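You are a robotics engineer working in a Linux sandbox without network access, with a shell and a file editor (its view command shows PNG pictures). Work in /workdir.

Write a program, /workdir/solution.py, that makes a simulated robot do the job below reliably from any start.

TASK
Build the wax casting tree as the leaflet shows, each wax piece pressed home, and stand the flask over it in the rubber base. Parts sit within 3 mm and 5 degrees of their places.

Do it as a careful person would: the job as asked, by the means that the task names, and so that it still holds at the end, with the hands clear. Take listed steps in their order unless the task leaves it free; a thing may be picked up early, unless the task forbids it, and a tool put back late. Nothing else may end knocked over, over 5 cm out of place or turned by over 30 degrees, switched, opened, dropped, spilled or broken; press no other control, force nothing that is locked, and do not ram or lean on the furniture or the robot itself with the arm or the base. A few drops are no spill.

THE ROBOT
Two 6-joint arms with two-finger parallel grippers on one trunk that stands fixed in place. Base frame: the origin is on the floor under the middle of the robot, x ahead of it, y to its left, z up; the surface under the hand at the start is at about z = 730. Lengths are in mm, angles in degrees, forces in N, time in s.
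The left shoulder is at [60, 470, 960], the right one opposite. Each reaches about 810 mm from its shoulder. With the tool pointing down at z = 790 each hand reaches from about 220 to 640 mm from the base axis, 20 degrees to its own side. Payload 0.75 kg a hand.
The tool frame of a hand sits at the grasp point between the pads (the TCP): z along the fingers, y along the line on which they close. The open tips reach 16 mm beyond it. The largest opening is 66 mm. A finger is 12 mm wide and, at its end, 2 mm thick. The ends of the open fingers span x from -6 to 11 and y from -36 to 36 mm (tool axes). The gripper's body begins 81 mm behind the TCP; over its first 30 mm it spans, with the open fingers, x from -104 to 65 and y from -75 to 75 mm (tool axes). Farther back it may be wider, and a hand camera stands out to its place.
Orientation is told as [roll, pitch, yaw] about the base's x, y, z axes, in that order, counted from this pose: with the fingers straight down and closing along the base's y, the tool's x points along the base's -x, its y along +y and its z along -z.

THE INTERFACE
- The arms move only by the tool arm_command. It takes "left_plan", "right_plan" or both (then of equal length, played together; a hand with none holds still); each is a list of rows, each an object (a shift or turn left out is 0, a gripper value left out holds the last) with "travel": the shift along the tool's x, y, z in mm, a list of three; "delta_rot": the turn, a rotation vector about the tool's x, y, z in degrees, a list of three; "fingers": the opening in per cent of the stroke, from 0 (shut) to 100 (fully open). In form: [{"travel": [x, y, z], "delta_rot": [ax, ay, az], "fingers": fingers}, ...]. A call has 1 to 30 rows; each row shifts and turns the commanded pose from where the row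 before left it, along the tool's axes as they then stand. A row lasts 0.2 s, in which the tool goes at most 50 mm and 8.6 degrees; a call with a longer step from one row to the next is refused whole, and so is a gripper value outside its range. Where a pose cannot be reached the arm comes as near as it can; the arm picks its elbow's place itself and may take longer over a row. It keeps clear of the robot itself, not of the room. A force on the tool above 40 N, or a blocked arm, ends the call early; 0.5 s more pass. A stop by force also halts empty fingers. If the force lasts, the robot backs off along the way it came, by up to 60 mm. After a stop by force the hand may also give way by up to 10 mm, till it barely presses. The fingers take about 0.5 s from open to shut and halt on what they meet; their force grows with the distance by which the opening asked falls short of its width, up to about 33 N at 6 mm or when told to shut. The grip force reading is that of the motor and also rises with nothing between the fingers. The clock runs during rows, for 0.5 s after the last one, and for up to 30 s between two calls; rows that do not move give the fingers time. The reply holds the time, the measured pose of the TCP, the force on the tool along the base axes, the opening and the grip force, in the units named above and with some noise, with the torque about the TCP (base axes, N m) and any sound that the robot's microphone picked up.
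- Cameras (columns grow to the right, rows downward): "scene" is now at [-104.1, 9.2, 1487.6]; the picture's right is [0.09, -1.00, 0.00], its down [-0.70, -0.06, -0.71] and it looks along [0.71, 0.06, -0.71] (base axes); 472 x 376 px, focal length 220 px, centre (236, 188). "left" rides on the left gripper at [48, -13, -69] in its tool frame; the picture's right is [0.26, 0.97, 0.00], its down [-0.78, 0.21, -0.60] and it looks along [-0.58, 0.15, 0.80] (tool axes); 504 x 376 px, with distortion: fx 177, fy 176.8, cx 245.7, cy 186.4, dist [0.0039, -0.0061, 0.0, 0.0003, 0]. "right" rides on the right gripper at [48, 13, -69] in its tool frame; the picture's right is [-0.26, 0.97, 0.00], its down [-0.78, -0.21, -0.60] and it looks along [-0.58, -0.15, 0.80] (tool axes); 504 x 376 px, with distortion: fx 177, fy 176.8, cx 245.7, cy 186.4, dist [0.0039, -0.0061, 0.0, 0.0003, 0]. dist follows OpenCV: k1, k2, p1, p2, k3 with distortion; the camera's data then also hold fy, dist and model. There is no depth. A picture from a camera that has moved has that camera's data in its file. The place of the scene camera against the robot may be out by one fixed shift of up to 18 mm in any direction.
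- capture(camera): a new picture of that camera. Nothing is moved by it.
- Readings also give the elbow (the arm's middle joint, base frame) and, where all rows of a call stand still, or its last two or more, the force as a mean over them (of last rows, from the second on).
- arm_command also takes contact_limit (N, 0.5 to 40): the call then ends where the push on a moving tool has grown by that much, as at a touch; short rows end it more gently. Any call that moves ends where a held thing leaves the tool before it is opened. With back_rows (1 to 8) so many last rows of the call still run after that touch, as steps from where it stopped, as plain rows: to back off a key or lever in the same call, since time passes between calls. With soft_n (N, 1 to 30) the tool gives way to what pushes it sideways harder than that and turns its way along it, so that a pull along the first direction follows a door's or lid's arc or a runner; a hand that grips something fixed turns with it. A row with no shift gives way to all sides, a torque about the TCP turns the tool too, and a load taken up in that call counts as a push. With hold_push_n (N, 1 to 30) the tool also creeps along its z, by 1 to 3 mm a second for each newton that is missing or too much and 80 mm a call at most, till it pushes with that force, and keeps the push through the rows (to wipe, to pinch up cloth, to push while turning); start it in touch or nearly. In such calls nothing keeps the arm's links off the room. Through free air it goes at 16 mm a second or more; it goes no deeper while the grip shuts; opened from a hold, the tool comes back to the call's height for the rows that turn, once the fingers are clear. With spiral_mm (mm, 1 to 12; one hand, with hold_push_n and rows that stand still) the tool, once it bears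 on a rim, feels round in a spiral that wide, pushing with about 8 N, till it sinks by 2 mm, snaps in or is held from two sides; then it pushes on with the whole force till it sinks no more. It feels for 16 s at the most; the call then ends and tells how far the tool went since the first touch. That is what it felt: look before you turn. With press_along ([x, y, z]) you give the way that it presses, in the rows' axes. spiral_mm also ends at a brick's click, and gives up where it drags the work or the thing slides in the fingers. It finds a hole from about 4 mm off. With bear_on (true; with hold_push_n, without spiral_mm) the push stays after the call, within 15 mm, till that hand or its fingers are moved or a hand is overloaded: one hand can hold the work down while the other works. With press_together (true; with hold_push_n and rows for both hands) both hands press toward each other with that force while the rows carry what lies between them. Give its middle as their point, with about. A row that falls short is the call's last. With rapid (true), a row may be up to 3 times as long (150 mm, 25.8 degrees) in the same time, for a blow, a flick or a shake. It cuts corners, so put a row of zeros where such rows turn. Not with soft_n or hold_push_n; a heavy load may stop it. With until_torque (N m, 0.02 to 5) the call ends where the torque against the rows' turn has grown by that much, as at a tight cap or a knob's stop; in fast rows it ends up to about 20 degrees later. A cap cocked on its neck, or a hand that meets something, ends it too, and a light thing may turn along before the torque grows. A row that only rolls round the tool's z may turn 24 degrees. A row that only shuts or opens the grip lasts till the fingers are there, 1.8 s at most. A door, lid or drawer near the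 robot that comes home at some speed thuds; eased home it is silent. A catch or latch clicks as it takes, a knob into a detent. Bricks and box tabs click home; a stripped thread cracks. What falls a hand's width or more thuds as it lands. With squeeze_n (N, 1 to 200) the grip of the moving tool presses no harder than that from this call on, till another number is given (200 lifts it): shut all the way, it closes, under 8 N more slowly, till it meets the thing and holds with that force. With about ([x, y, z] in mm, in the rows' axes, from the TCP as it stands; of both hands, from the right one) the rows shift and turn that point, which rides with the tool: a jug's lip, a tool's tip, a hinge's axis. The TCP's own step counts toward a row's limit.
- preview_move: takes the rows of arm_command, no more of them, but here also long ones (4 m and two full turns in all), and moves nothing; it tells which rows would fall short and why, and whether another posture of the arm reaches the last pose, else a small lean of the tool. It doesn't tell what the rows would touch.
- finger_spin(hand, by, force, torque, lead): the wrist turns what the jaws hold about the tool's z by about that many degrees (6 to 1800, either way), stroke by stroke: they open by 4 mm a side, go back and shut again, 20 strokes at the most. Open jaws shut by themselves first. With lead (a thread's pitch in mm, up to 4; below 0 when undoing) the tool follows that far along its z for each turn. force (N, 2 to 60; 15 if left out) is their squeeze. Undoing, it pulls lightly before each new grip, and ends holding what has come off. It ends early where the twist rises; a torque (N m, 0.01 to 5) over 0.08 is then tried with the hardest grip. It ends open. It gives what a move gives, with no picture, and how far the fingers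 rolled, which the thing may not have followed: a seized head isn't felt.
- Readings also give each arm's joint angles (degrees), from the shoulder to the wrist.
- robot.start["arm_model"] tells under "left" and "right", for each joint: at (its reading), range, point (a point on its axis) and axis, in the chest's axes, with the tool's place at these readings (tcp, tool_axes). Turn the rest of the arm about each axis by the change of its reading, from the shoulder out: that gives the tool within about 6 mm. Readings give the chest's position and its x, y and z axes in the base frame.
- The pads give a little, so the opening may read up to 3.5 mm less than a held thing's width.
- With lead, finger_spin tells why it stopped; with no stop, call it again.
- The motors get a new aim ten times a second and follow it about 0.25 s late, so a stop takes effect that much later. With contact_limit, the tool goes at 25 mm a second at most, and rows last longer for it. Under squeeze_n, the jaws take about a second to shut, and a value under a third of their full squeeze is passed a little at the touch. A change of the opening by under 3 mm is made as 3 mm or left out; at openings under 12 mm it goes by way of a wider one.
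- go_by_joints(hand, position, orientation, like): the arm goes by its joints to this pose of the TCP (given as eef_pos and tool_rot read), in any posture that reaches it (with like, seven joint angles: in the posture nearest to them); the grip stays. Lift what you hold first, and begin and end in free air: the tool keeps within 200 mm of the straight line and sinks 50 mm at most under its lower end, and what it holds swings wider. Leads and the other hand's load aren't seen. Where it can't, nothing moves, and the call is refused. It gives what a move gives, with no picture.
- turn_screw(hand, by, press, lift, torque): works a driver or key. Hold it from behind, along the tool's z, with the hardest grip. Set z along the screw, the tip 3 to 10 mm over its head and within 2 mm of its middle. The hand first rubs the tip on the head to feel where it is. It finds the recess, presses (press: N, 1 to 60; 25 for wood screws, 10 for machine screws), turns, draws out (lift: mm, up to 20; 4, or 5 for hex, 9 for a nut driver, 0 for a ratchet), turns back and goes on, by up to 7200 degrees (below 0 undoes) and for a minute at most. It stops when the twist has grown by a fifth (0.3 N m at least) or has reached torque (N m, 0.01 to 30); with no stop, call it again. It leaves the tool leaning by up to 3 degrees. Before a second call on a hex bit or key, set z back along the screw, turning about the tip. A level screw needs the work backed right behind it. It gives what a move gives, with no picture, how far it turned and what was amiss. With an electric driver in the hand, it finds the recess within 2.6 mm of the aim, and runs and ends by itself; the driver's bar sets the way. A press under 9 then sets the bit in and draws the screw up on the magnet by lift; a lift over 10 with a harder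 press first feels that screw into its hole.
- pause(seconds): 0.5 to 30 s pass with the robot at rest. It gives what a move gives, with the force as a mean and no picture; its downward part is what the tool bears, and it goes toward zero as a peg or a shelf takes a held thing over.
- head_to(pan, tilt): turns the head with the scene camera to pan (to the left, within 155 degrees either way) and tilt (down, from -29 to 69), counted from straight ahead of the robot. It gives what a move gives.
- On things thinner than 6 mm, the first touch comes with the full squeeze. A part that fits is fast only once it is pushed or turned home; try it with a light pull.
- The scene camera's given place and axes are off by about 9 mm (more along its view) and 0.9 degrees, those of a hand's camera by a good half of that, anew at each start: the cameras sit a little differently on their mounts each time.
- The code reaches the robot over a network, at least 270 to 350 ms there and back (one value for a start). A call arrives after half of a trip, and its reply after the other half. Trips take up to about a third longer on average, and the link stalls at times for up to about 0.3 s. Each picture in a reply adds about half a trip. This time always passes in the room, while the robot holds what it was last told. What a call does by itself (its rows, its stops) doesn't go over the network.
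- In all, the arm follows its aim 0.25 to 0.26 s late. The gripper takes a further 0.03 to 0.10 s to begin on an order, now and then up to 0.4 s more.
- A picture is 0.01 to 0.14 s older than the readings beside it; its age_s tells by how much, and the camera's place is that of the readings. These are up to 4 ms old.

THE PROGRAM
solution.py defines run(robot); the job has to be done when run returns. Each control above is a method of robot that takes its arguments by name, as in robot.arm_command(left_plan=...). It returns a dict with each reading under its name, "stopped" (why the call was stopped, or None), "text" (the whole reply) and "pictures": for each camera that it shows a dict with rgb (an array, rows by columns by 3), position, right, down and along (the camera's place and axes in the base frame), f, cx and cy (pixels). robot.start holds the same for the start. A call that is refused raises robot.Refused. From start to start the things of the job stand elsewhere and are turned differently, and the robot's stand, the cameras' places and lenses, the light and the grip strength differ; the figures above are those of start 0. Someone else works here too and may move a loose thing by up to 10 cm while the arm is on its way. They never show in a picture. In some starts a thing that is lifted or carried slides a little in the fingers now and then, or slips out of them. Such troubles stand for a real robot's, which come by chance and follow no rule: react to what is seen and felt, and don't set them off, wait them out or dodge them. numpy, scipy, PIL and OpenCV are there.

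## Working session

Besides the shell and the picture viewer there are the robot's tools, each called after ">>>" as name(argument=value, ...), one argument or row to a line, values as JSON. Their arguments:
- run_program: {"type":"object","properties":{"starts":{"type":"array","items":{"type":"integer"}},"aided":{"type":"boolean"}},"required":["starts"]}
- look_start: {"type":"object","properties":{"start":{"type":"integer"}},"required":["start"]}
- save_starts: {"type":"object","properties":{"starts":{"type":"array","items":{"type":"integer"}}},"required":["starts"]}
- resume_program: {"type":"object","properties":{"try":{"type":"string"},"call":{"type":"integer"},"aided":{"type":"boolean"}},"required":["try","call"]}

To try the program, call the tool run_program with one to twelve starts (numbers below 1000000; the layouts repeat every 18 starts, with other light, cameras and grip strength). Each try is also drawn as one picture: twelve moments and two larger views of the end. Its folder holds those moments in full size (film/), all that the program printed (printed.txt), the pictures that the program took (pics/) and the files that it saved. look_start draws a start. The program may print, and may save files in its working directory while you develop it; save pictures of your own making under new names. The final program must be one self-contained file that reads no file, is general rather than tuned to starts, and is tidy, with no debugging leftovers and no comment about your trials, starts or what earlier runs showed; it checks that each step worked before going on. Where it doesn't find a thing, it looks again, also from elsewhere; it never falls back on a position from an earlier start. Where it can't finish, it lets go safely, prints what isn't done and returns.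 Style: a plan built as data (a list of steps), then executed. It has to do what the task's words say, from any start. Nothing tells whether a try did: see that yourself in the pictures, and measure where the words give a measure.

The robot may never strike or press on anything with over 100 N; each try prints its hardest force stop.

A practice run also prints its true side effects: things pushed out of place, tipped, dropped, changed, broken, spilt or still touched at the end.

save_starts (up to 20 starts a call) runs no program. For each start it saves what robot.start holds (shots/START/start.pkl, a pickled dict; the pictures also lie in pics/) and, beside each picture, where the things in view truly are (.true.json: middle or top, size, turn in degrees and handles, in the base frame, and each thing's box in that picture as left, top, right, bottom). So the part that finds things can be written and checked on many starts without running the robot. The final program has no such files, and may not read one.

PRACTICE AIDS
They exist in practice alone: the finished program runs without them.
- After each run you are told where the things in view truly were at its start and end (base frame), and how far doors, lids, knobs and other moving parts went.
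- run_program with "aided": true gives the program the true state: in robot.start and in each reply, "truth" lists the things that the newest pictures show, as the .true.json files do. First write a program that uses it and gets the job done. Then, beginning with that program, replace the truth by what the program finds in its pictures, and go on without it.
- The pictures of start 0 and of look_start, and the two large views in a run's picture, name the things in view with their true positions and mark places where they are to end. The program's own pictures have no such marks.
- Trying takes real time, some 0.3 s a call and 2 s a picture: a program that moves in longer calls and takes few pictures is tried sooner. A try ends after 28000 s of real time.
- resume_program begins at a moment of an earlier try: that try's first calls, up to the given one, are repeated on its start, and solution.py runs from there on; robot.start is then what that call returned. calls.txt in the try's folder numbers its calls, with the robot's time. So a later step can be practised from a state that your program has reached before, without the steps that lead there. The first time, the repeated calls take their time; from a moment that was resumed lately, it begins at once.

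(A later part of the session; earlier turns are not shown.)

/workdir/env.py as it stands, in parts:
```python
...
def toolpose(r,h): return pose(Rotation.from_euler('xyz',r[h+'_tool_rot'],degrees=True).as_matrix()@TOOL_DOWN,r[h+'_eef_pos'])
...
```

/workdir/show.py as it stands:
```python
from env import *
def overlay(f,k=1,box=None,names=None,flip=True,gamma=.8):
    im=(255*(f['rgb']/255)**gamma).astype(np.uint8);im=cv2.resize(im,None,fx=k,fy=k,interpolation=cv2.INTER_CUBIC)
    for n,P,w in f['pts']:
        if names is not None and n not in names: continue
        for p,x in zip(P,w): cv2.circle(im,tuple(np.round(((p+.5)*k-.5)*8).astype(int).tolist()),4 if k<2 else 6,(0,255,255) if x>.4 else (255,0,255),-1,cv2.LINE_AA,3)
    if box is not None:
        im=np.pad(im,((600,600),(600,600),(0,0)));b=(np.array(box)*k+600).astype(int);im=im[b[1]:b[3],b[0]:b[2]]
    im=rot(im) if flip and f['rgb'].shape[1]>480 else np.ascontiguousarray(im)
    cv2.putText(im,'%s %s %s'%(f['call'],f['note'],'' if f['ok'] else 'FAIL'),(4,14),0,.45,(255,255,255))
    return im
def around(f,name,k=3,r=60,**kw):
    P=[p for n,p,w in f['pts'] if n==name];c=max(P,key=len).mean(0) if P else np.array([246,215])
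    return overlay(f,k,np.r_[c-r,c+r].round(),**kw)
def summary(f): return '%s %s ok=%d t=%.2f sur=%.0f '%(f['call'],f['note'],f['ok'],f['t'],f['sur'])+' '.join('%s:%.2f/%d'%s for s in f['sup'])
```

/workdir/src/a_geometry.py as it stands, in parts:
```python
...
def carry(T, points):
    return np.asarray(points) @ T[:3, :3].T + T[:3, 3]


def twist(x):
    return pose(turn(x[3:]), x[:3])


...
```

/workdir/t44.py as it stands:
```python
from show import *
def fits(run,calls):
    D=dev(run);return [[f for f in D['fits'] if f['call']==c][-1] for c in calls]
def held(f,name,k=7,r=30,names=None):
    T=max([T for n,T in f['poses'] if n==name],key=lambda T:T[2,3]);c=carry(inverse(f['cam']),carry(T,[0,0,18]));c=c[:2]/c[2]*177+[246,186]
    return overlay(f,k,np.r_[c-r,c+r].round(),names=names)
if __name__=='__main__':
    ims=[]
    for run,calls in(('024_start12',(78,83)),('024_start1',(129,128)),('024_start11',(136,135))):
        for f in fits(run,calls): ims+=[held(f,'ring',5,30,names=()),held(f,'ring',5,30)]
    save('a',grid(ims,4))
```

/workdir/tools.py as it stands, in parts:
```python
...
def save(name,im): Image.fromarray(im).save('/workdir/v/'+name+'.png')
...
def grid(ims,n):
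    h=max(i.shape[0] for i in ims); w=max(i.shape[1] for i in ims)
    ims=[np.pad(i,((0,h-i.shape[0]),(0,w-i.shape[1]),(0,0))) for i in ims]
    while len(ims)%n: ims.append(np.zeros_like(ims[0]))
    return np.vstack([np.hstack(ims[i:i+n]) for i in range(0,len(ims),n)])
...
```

```bash
cd /workdir; cat > t62.py <<'E'
from t44 import *
D=dev('026_start24')
ims=[]
for f in D['fits']:
    if 10<=f['call']<=24: print(summary(f)); ims.append(overlay(f,1))
save('a',grid(ims,3))
for i,(n,k,r) in enumerate(D['log'][:30]):
    for t in r.get('truth',[]) or []:
        if 'green' in t['name']: print(i,n,{k:v for k,v in t.items() if k not in('box',)})
E
export OMP_NUM_THREADS=1 OPENBLAS_NUM_THREADS=1; python3 t62.py
```

```text
11  ok=1 t=0.46 sur=3 board:0.66/282 base:0.87/60 ring:0.64/41 ring:0.60/44 ring:0.54/42 ring:0.57/55 leaf:0.58/40 leaf:0.46/36 leaf:0.60/43 leaf:0.73/44 fan:0.65/34
14  ok=1 t=0.24 sur=0 board:0.61/276 base:0.60/26 ring:0.17/17 ring:0.34/21 ring:0.37/14 ring:0.47/23 leaf:0.32/20 leaf:0.44/22 leaf:0.26/27 leaf:0.41/23 fan:0.42/13
16 inspect ok=1 t=0.12 sur=6 board:0.41/152 base:0.68/22
16 inspect ok=1 t=0.27 sur=1 flask:0.70/155
18 inspect ok=1 t=0.28 sur=10 board:0.71/237 base:0.90/91 leaf:0.84/86 flask:0.70/264
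20 inspect ok=1 t=0.28 sur=2 board:0.64/230 base:0.84/55 flask:0.71/278
20 inspect ok=1 t=0.07 sur=23 green:0.41/102
22 inspect ok=1 t=0.25 sur=13 board:0.43/96 base:0.80/49 flask:0.62/38
24 inspect ok=1 t=0.26 sur=13 board:0.66/162 base:0.84/41 fan:0.80/29
24 inspect ok=1 t=0.10 sur=1 red:0.71/454
0 start {'name': 'green wax tier', 'centre': [442.0, 68.0, 766.0], 'size': [46.0, 46.0, 54.0], 'yaw': 78.0, 'tilt': 0, 'foot_top_z': [739.0, 792.0]}
1 head_to {'name': 'green wax tier', 'centre': [442.0, 68.0, 766.0], 'size': [46.0, 46.0, 54.0], 'yaw': 78.0, 'tilt': 0, 'foot_top_z': [739.0, 792.0]}
2 capture {'name': 'green wax tier', 'centre': [442.0, 68.0, 766.0], 'size': [46.0, 46.0, 54.0], 'yaw': 78.0, 'tilt': 0, 'foot_top_z': [739.0, 792.0]}
3 arm_command {'name': 'green wax tier', 'centre': [442.0, 68.0, 766.0], 'size': [46.0, 46.0, 54.0], 'yaw': 78.0, 'tilt': 0, 'foot_top_z': [739.0, 792.0]}
4 arm_command {'name': 'green wax tier', 'centre': [442.0, 68.0, 766.0], 'size': [46.0, 46.0, 54.0], 'yaw': 78.0, 'tilt': 0, 'foot_top_z': [739.0, 792.0]}
5 capture {'name': 'green wax tier', 'centre': [442.0, 68.0, 766.0], 'size': [46.0, 46.0, 54.0], 'yaw': 78.0, 'tilt': 0, 'foot_top_z': [739.0, 792.0]}
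6 arm_command {'name': 'green wax tier', 'centre': [442.0, 68.0, 766.0], 'size': [46.0, 46.0, 54.0], 'yaw': 78.0, 'tilt': 0, 'foot_top_z': [739.0, 792.0]}
7 capture {'name': 'green wax tier', 'centre': [442.0, 68.0, 766.0], 'size': [46.0, 46.0, 54.0], 'yaw': 78.0, 'tilt': 0, 'foot_top_z': [739.0, 792.0]}
8 arm_command {'name': 'green wax tier', 'centre': [442.0, 68.0, 766.0], 'size': [46.0, 46.0, 54.0], 'yaw': 78.0, 'tilt': 0, 'foot_top_z': [739.0, 792.0]}
9 capture {'name': 'green wax tier', 'centre': [442.0, 68.0, 766.0], 'size': [46.0, 46.0, 54.0], 'yaw': 78.0, 'tilt': 0, 'foot_top_z': [739.0, 792.0]}
10 arm_command {'name': 'green wax tier', 'centre': [442.0, 68.0, 766.0], 'size': [46.0, 46.0, 54.0], 'yaw': 78.0, 'tilt': 0, 'foot_top_z': [739.0, 792.0]}
11 capture {'name': 'green wax tier', 'centre': [442.0, 68.0, 766.0], 'size': [46.0, 46.0, 54.0], 'yaw': 78.0, 'tilt': 0, 'foot_top_z': [739.0, 792.0]}
12 arm_command {'name': 'green wax tier', 'centre': [442.0, 68.0, 766.0], 'size': [46.0, 46.0, 54.0], 'yaw': 78.0, 'tilt': 0, 'foot_top_z': [739.0, 792.0]}
13 arm_command {'name': 'green wax tier', 'centre': [442.0, 68.0, 766.0], 'size': [46.0, 46.0, 54.0], 'yaw': 78.0, 'tilt': 0, 'foot_top_z': [739.0, 792.0]}
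14 capture {'name': 'green wax tier', 'centre': [442.0, 68.0, 766.0], 'size': [46.0, 46.0, 54.0], 'yaw': 78.0, 'tilt': 0, 'foot_top_z': [739.0, 792.0]}
15 arm_command {'name': 'green wax tier', 'centre': [442.0, 68.0, 766.0], 'size': [46.0, 46.0, 54.0], 'yaw': 78.0, 'tilt': 0, 'foot_top_z': [739.0, 792.0]}
16 capture {'name': 'green wax tier', 'centre': [442.0, 68.0, 766.0], 'size': [46.0, 46.0, 54.0], 'yaw': 78.0, 'tilt': 0, 'foot_top_z': [739.0, 792.0]}
17 arm_command {'name': 'green wax tier', 'centre': [442.0, 68.0, 766.0], 'size': [46.0, 46.0, 54.0], 'yaw': 78.0, 'tilt': 0, 'foot_top_z': [739.0, 792.0]}
18 capture {'name': 'green wax tier', 'centre': [442.0, 68.0, 766.0], 'size': [46.0, 46.0, 54.0], 'yaw': 78.0, 'tilt': 0, 'foot_top_z': [739.0, 792.0]}
19 arm_command {'name': 'green wax tier', 'centre': [437.0, 2.0, 757.0], 'size': [46.0, 46.0, 54.0], 'yaw': 79.0, 'tilt': 54, 'foot_top_z': [722.0, 791.0]}
20 capture {'name': 'green wax tier', 'centre': [437.0, 2.0, 757.0], 'size': [46.0, 46.0, 54.0], 'yaw': 79.0, 'tilt': 54, 'foot_top_z': [722.0, 791.0]}
21 arm_command {'name': 'green wax tier', 'centre': [437.0, 2.0, 757.0], 'size': [46.0, 46.0, 54.0], 'yaw': 79.0, 'tilt': 54, 'foot_top_z': [722.0, 791.0]}
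22 capture {'name': 'green wax tier', 'centre': [437.0, 2.0, 757.0], 'size': [46.0, 46.0, 54.0], 'yaw': 79.0, 'tilt': 54, 'foot_top_z': [722.0, 791.0]}
23 arm_command {'name': 'green wax tier', 'centre': [437.0, 2.0, 757.0], 'size': [46.0, 46.0, 54.0], 'yaw': 79.0, 'tilt': 54, 'foot_top_z': [722.0, 791.0]}
24 capture {'name': 'green wax tier', 'centre': [437.0, 2.0, 757.0], 'size': [46.0, 46.0, 54.0], 'yaw': 79.0, 'tilt': 54, 'foot_top_z': [722.0, 791.0]}
25 arm_command {'name': 'green wax tier', 'centre': [437.0, 2.0, 757.0], 'size': [46.0, 46.0, 54.0], 'yaw': 79.0, 'tilt': 54, 'foot_top_z': [722.0, 791.0]}
26 arm_command {'name': 'green wax tier', 'centre': [437.0, 2.0, 757.0], 'size': [46.0, 46.0, 54.0], 'yaw': 79.0, 'tilt': 54, 'foot_top_z': [722.0, 791.0]}
27 capture {'name': 'green wax tier', 'centre': [437.0, 2.0, 757.0], 'size': [46.0, 46.0, 54.0], 'yaw': 79.0, 'tilt': 54, 'foot_top_z': [722.0, 791.0]}
28 arm_command {'name': 'green wax tier', 'centre': [437.0, 2.0, 757.0], 'size': [46.0, 46.0, 54.0], 'yaw': 79.0, 'tilt': 54, 'foot_top_z': [722.0, 791.0]}
29 capture {'name': 'green wax tier', 'centre': [437.0, 2.0, 757.0], 'size': [46.0, 46.0, 54.0], 'yaw': 79.0, 'tilt': 54, 'foot_top_z': [722.0, 791.0]}
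```

View /workdir/v/a.png

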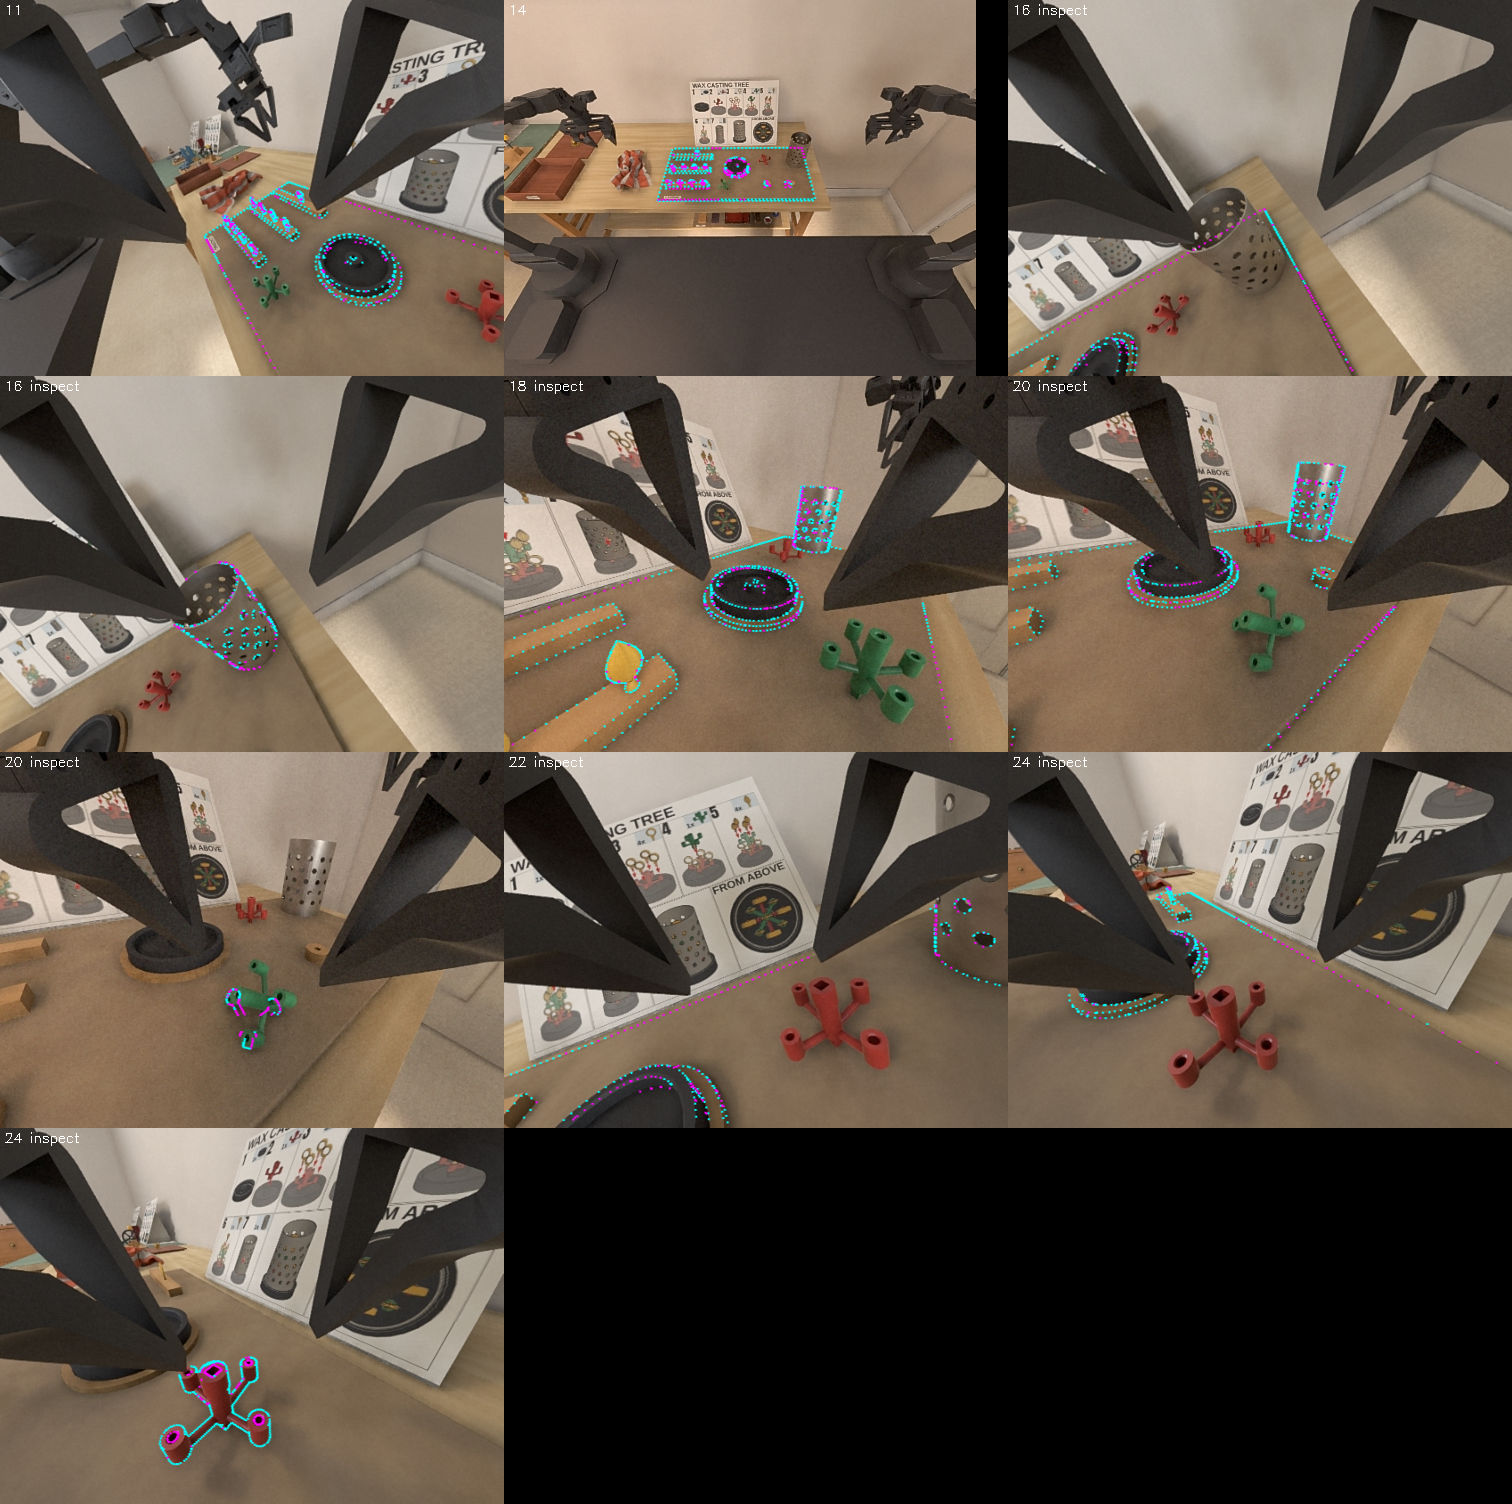

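```bash
cd /workdir; cat > t63.py <<'E'
from t44 import *
D=dev('026_start24')
for i in range(16,22):
    n,k,r=D['log'][i]
    print(i,n,list(k),r.get('time_s'),r.get('left_eef_pos'),r.get('left_tool_rot'),r.get('left_force'),r.get('right_eef_pos'),r.get('heard'))
n,k,r=D['log'][19]
T=toolpose(D['log'][17][2],'left')
for row in k['left_plan']:
    T=T@twist(np.r_[row['travel'],np.radians(row['delta_rot'])]);print(T[:3,3].round(0),carry(T,[[0,33,16],[0,-33,16]]).round(0).tolist())
for t in D['log'][19][2]['truth']: print(t['name'],t['centre'],t.get('tilt'))
E
python3 t63.py
```

```text
16 capture ['camera'] None None None None None None
17 arm_command ['left_plan'] 52.1 [496.1, 102.7, 826.6] [6.2, -28.0, -74.0] [-1.8, 1.7, -0.5] [511.4, -321.8, 953.0] None
18 capture ['camera'] None None None None None None
19 arm_command ['left_plan'] 56.8 [424.1, 17.7, 818.0] [5.0, -23.9, -58.9] [3.1, -3.9, -0.3] [511.6, -321.6, 953.3] None
20 capture ['camera'] None None None None None None
21 arm_command ['right_plan'] 65.1 [423.8, 17.6, 818.0] [5.1, -23.9, -59.0] [2.0, -2.0, -0.7] [603.7, -94.4, 816.8] None
[490. 100. 817.] [[525.0, 104.0, 805.0], [463.0, 82.0, 800.0]]
[486.  94. 816.] [[520.0, 99.0, 804.0], [458.0, 76.0, 799.0]]
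[478.  85. 815.] [[512.0, 91.0, 803.0], [451.0, 67.0, 798.0]]
[469.  73. 813.] [[502.0, 80.0, 801.0], [442.0, 54.0, 797.0]]
[457.  59. 812.] [[491.0, 68.0, 800.0], [431.0, 39.0, 796.0]]
[446.  46. 811.] [[479.0, 56.0, 799.0], [421.0, 25.0, 795.0]]
[436.  34. 811.] [[469.0, 45.0, 798.0], [411.0, 13.0, 794.0]]
[429.  26. 811.] [[461.0, 38.0, 799.0], [405.0, 4.0, 794.0]]
[424.  20. 811.] [[456.0, 33.0, 799.0], [400.0, -2.0, 794.0]]
[420.  16. 811.] [[452.0, 30.0, 799.0], [397.0, -6.0, 794.0]]
[420.  16. 811.] [[452.0, 30.0, 799.0], [397.0, -6.0, 794.0]]
[421.  16. 818.] [[453.0, 29.0, 806.0], [398.0, -6.0, 801.0]]
[421.  16. 818.] [[453.0, 29.0, 806.0], [398.0, -6.0, 801.0]]
[421.  16. 818.] [[453.0, 29.0, 806.0], [398.0, -6.0, 801.0]]
steel casting flask [609.0, -260.0, 809.0] 0
red wax tier [601.0, -111.0, 762.0] 0
green wax tier [437.0, 2.0, 757.0] 54
beeswax leaf [550.0, 210.0, 765.0] 0
beeswax leaf [550.0, 160.0, 765.0] 0
beeswax fan [640.0, 210.0, 764.0] 0
casting kit board [550.0, 20.0, 741.0] 0
rubber sprue base [570.0, 20.0, 750.0] 0
casting tree leaflet [831.0, 27.0, 863.0] 0
```

```bash
cd /workdir; cat runs/026_start29/printed.txt | cut -c1-260; grep -n "" runs/026_start29/trace.txt | sed -n '1,8p;/step 5/,/step 6/p' | cut -c1-240
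```

```text
Done: find the board.
Done: find the tiers and the flask.
  ! call 60 None ['heard: snap']
Done: press the red tier into the base.
Done: bring the cups within reach.
  ! call 123 None ['heard: snap']
  ! call 152 None ['heard: snap']
  ! call 184 None ['heard: snap']
  ! call 221 None ['heard: snap']
Done: press the rings into the red cups.
  ! call 234 stopped in row 3 (right hand): the force on the tool passed its limit at 40 N (the readings are from after the stop); the commanded pose is now the measured one ['stopped in row 3 (right hand): the force on the tool passed its limit at 40 N (the r
  ! call 236 stopped in row 3 (right hand): the force on the tool passed its limit at 40 N (the readings are from after the stop); the commanded pose is now the measured one ['stopped in row 3 (right hand): the force on the tool passed its limit at 40 N (the r
Trying again: the green is not where it was.
  ! call 257 stopped in row 3 (right hand): the force on the tool passed its limit at 40 N (the readings are from after the stop); the commanded pose is now the measured one ['stopped in row 3 (right hand): the force on the tool passed its limit at 40 N (the r
  ! call 259 stopped in row 3 (right hand): the force on the tool passed its limit at 40 N (the readings are from after the stop); the commanded pose is now the measured one ['stopped in row 3 (right hand): the force on the tool passed its limit at 40 N (the r
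Trying again: the green is not where it was.
  ! call 279 stopped in row 3 (right hand): the force on the tool passed its limit at 40 N (the readings are from after the stop); the commanded pose is now the measured one ['stopped in row 3 (right hand): the force on the tool passed its limit at 40 N (the r
  ! call 301 None ['heard: snap']
Done: press the green tier into the red one.
  ! call 331 None ['heard: snap']
  ! call 360 None ['heard: snap']
  ! call 425 None ['heard: snap']
  ! call 485 None ['heard: snap']
Done: press the leaves into the green cups.
  ! call 539 None ['heard: snap']
Done: press the fan into the top.
Done: leave the tree square to the board.
Done: stand the flask in the base.
Done: take the hands clear.
1:[0 0s] === step 0 find the board cpu 1
2:[11 30s] === step 1 find the tiers and the flask cpu 6
3:[11 30s] STASH
4:[16 47s]  inspect flask [-154.   21.   70.] True [-158.5   18.7    1.2   -1.    -0.1 -139.8] world [ 364.  -110.7  810.8] sup 0.60/210
5:[20 58s]  inspect green [  75. -242.   13.] False [  57.  -211.7   15.1   -6.5  -85.3  130.2] world [ 570.4 -365.8  764.8] sup 0.02/356
6:[26 76s]  inspect green [  40. -240.   13.] True [  58.1 -234.5    2.1  -40.1  -45.9   90.7] world [ 558.  -368.5  756.1] sup 0.64/307
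7:[30 89s]  inspect red [ -38. -298.   13.] True [ -43.7 -288.    -2.1   -2.2   -7.8  142. ] world [ 476.1 -420.8  760. ] sup 0.52/356
8:[30 89s] === step 2 press the red tier into the base cpu 18
109:[225 515s] === step 5 press the green tier into the red one cpu 52
110:[225 515s] PICK right green at [  57.7 -233.8    1.9] tilt 35 askew 0 to [ 0.   0.  36.5]    cpu 52
111:[229 533s]   confirm green sup 0.72/280 moved [ 0.1  0.1 -0.   0.  -0.1 -0. ] sur 4
112:[231 537s]   confirm green sup 0.77/434 moved [ 0.  -0.1 -0.1 -0.  -0.  -0. ] sur 10
113:[233 541s]   confirm green sup 0.76/448 moved [-0.2 -3.8 -5.  -0.2 -0.  -0.3] sur 29
114:[241 557s]   TROUBLE the green is not where it was
115:[241 557s]  shut: off [ -4.8 -15.6  -6.1   5.4  -4.   -4. ] gap 29.7 F [-6.  1.  1.]
116:[249 584s]  inspect green [  58. -240.   13.] True [  76.7 -232.3    2.    44.3  -37.9  -74.3] world [ 575.8 -366.5  755.5] sup 0.67/294
117:[249 584s] PICK right green at [  76.7 -232.3    2. ] tilt 35 askew 0 to [ 0.   0.  36.5]    cpu 58
118:[252 600s]   confirm green sup 0.67/293 moved [-0.2  0.1  0.2 -0.1  0.2 -0.1] sur 4
119:[254 604s]   confirm green sup 0.76/419 moved [-0.3  0.1 -0.2  0.1  0.1 -0.1] sur 10
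120:[256 608s]   confirm green sup 0.74/439 moved [-1.1  3.6 -4.6 -0.   2.4  1.6] sur 26
121:[264 624s]   TROUBLE the green is not where it was
122:[264 624s]  shut: off [ -4.5 -15.2  -6.    6.3  -1.1  -2.3] gap 29.5 F [ 2. -1. -2.]
123:[271 645s]  inspect green [  80. -232.   13.] True [  94.4 -220.2    1.6   12.5  -52.5   24.9] world [ 595.7 -360.7  755. ] sup 0.72/330
124:[271 645s] PICK right green at [  94.4 -220.2    1.6] tilt 35 askew 0 to [ 0.   0.  36.5]    cpu 64
125:[274 660s]   confirm green sup 0.70/256 moved [-0.  -0.1 -0.2 -0.  -0.1 -0. ] sur 1
126:[276 663s]   confirm green sup 0.79/298 moved [ 0.5 -0.1  0.1  0.  -0.2  0.1] sur 8
127:[278 667s]   confirm green sup 0.78/307 moved [ 3.8 -1.3 -5.6  2.4  2.4 -3.2] sur 40
128:[284 677s]  shut: off [-0.3 -2.   1.5 -7.5 -1.5  0.2] gap 10.6 F [-2. -2.  5.]
129:[286 680s]   study [(286, 1, 21)] sup 0.88/277 at [-216.6 -105.1  -16.6  -28.7  -53.2  -50.1] sd [0.57 0.56 0.73] slip [ 1.   0.1 -0.3 -0.7  7.2  3.4]
130:[286 680s]  held: gap 10.6 slip [ 1.   0.1 -0.3 -0.7  7.2  3.4] F [ 1.  1. -1.]
131:[290 702s]   observer True [-20. 202.  90.] own [-82.  35. 109.]
132:[292 702s]   study [(291, 1, 7), (292, 1, 7)] sup 0.82/282 at [-1.8 -0.2 29.5 -0.   0.4 -0.2] sd [0.16 0.17 0.15] slip [ 1.1  0.1 -0.3 -0.4  7.2  3.5]
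133:[295 706s]   study [(294, 1, 2), (295, 1, 5)] sup 0.79/267 at [-2.5  0.8 14.   0.4  0.5  0. ] sd [0.14 0.16 0.13] slip [ 1.2  0.1 -0.4 -0.3  7.4  3.5]
134:[297 711s]   lower True (-2.5 0.8|14.0|4) (0.6 0.6|12.0|2) (-0.0 0.8|8.7|3)
135:[299 718s]   enter True 4~: (-0.9 0.9|4.4|-2) 4~: (-0.3 0.2|0.1|7) []
136:[301 722s]   push 8: (-0.3 -0.2|-0.3|12) 12: (-0.6 0.2|-1.1|13) ['snap']
137:[305 729s]   confirm green sup 0.71/342 moved [ 0.1  0.  -0.3 -0.3 -0.1  0.2] sur 6
138:[305 729s]  released green at [-0.1  0.  -0.3 -0.3 -0.1  0.4] sup 0.71/342 base [-0.4  0.4 -0.1 -0.   0.1 -0.2]
139:[305 729s] STASH
140:[305 729s] === step 6 press the leaves into the green cups cpu 68
```

```bash
cd /workdir; cat > t63.py <<'E'
from t44 import *
D=dev('026_start29')
for i in list(range(229,242))+list(range(276,285)):
    n,k,r=D['log'][i]
    print(i,n,len(k.get('right_plan',[])),r.get('time_s'),r.get('right_eef_pos'),r.get('right_tool_rot'),r.get('right_force'),r.get('right_joint angles'),[(t['centre'],t['tilt'],t['yaw']) for t in r.get('truth',[]) if 'green' in t['name']])
for i in (232,234,235,236,279): print(i,[(np.round(x['travel'],1).tolist(),np.round(x.get('delta_rot',[0]),1).tolist()) for x in D['log'][i][1].get('right_plan',[]) if x])
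ims=[overlay(f,1) for f in D['fits'] if f['call'] in (229,231,233,252,256,278)]
save('a',grid(ims,3))
E
python3 t63.py
```

```text
229 capture 0 None None None None None [([556.0, -367.0, 757.0], 54, 9.0)]
230 arm_command 10 536.7 [537.5, -378.1, 801.0] [-61.1, -18.8, 129.0] [-4.7, -0.9, 4.8] [-6.7, 37.6, 0.0, 116.0, 108.5, 50.7, 139.4] [([557.0, -366.0, 757.0], 54, 9.0)]
231 capture 0 None None None None None [([557.0, -366.0, 757.0], 54, 9.0)]
232 arm_command 10 540.8 [542.8, -377.2, 796.0] [-62.5, -18.5, 129.5] [-13.2, -3.1, 18.0] [-6.6, 39.5, 0.0, 114.8, 109.9, 52.0, 137.7] [([563.0, -365.0, 756.0], 54, 9.0)]
233 capture 0 None None None None None [([563.0, -365.0, 757.0], 54, 9.0)]
234 arm_command 3 543.7 [544.3, -377.3, 796.3] [-63.3, -18.4, 130.2] [-3.2, -1.8, 4.3] [-6.8, 40.0, 0.0, 114.2, 109.8, 52.9, 137.3] [([564.0, -365.0, 757.0], 54, 9.0)]
235 arm_command 3 545.2 [546.3, -377.7, 795.9] [-64.3, -18.4, 131.2] [-21.6, 1.3, 21.4] [-7.2, 40.8, 0.0, 113.4, 109.3, 54.0, 137.0] [([566.0, -365.0, 756.0], 54, 9.0)]
236 arm_command 3 546.5 [547.0, -377.6, 796.1] [-65.5, -18.0, 132.2] [-2.3, -3.1, 2.7] [-7.5, 41.4, 0.0, 113.0, 109.3, 55.4, 136.0] [([567.0, -365.0, 757.0], 54, 9.0)]
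237 arm_command 3 548.0 [547.4, -377.9, 796.0] [-66.3, -17.7, 133.0] [-16.3, 1.2, 16.7] [-7.8, 41.9, 0.0, 112.6, 109.2, 56.3, 135.3] [([568.0, -365.0, 757.0], 54, 9.0)]
238 arm_command 3 549.5 [547.3, -378.5, 795.1] [-67.7, -16.8, 134.0] [-18.4, 1.6, 27.3] [-8.1, 42.8, 0.0, 112.4, 109.7, 57.8, 133.2] [([569.0, -365.0, 756.0], 54, 9.0)]
239 arm_command 5 551.6 [547.4, -379.5, 786.0] [-67.2, -16.5, 133.3] [-8.0, 2.7, 16.4] [-8.0, 43.9, 0.0, 112.3, 110.7, 57.4, 131.7] [([574.0, -365.0, 757.0], 54, 9.0)]
240 arm_command 4 553.9 [549.7, -379.2, 794.5] [-68.2, -16.3, 133.7] [-6.8, -0.1, 7.8] [-8.0, 43.1, 0.0, 112.2, 110.7, 58.0, 132.1] [([573.0, -365.0, 758.0], 60, 9.0)]
241 arm_command 10 556.7 [548.3, -379.0, 828.8] [-67.9, -16.2, 133.7] [-7.1, 1.7, 1.8] [-8.0, 36.9, 0.0, 114.3, 108.1, 56.3, 136.7] [([575.0, -365.0, 757.0], 54, 9.0)]
276 capture 0 None None None None None [([597.0, -359.0, 757.0], 54, 28.0)]
277 arm_command 10 666.8 [583.0, -375.7, 799.1] [54.9, -9.9, -101.3] [-13.0, -2.3, 20.3] [21.7, 37.3, 0.0, 109.3, -112.3, 34.7, -140.3] [([604.0, -359.0, 758.0], 51, 20.0)]
278 capture 0 None None None None None [([604.0, -359.0, 757.0], 52, 22.0)]
279 arm_command 3 668.9 [583.3, -371.2, 795.2] [54.8, -9.7, -100.8] [3.1, 1.4, -3.6] [22.0, 37.9, 0.0, 108.9, -112.6, 34.6, -139.7] [([609.0, -356.0, 757.0], 54, 29.0)]
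280 arm_command 3 670.4 [584.6, -370.4, 794.9] [56.1, -9.6, -101.6] [-15.2, -6.3, 15.5] [22.4, 38.6, 0.0, 108.7, -113.7, 36.2, -137.9] [([610.0, -356.0, 757.0], 54, 29.0)]
281 arm_command 3 671.8 [582.6, -372.2, 775.2] [55.3, -9.5, -101.1] [-6.1, -1.4, 5.3] [22.0, 41.2, 0.0, 108.6, -117.1, 36.2, -134.2] [([612.0, -356.0, 757.0], 54, 31.0)]
282 arm_command 3 673.3 [583.8, -374.4, 775.4] [55.5, -9.4, -101.0] [3.1, 2.4, 0.9] [21.7, 41.2, 0.0, 108.6, -117.8, 36.2, -133.9] [([612.0, -356.0, 757.0], 54, 31.0)]
283 arm_command 3 674.8 [583.4, -374.4, 775.1] [55.4, -9.4, -101.0] [-1.6, -1.2, 2.3] [21.7, 41.3, 0.0, 108.6, -117.7, 36.2, -133.9] [([612.0, -356.0, 757.0], 54, 31.0)]
284 arm_command 5 676.8 [583.4, -374.6, 775.4] [55.5, -9.4, -101.3] [-2.4, -2.4, 4.3] [21.7, 41.2, 0.0, 108.5, -117.4, 36.3, -134.0] [([607.0, -358.0, 758.0], 58, 35.0)]
232 [([3.2, 1.2, 1.9], [0.5, -0.1, 0.2]), ([1.4, 2.9, 1.3], [-0.0, -0.0, 0.0]), ([1.4, 3.2, 1.6], [-0.1, 0.1, 0.0]), ([1.5, 3.3, 1.6], [-0.1, 0.1, 0.0]), ([1.4, 3.3, 1.6], [-0.1, 0.1, 0.0]), ([1.5, 3.2, 1.6], [-0.1, 0.1, 0.0]), ([-0.0, 0.0, 0.0], [0.0, -0.0, -0.0]), ([-2.4, -4.0, -1.9], [0.0, 0.0, -0.4]), ([0.0, 0.0, 0.0], [-0.0, -0.0, 0.0]), ([0.0, 0.0, 0.0], [-0.0, -0.0, 0.0])]
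234 [([8.9, 9.9, 4.5], [0])]
235 [([9.2, 10.9, 2.3], [0])]
236 [([4.2, 12.5, 3.0], [0])]
279 [([4.9, -9.2, 8.8], [0])]
```

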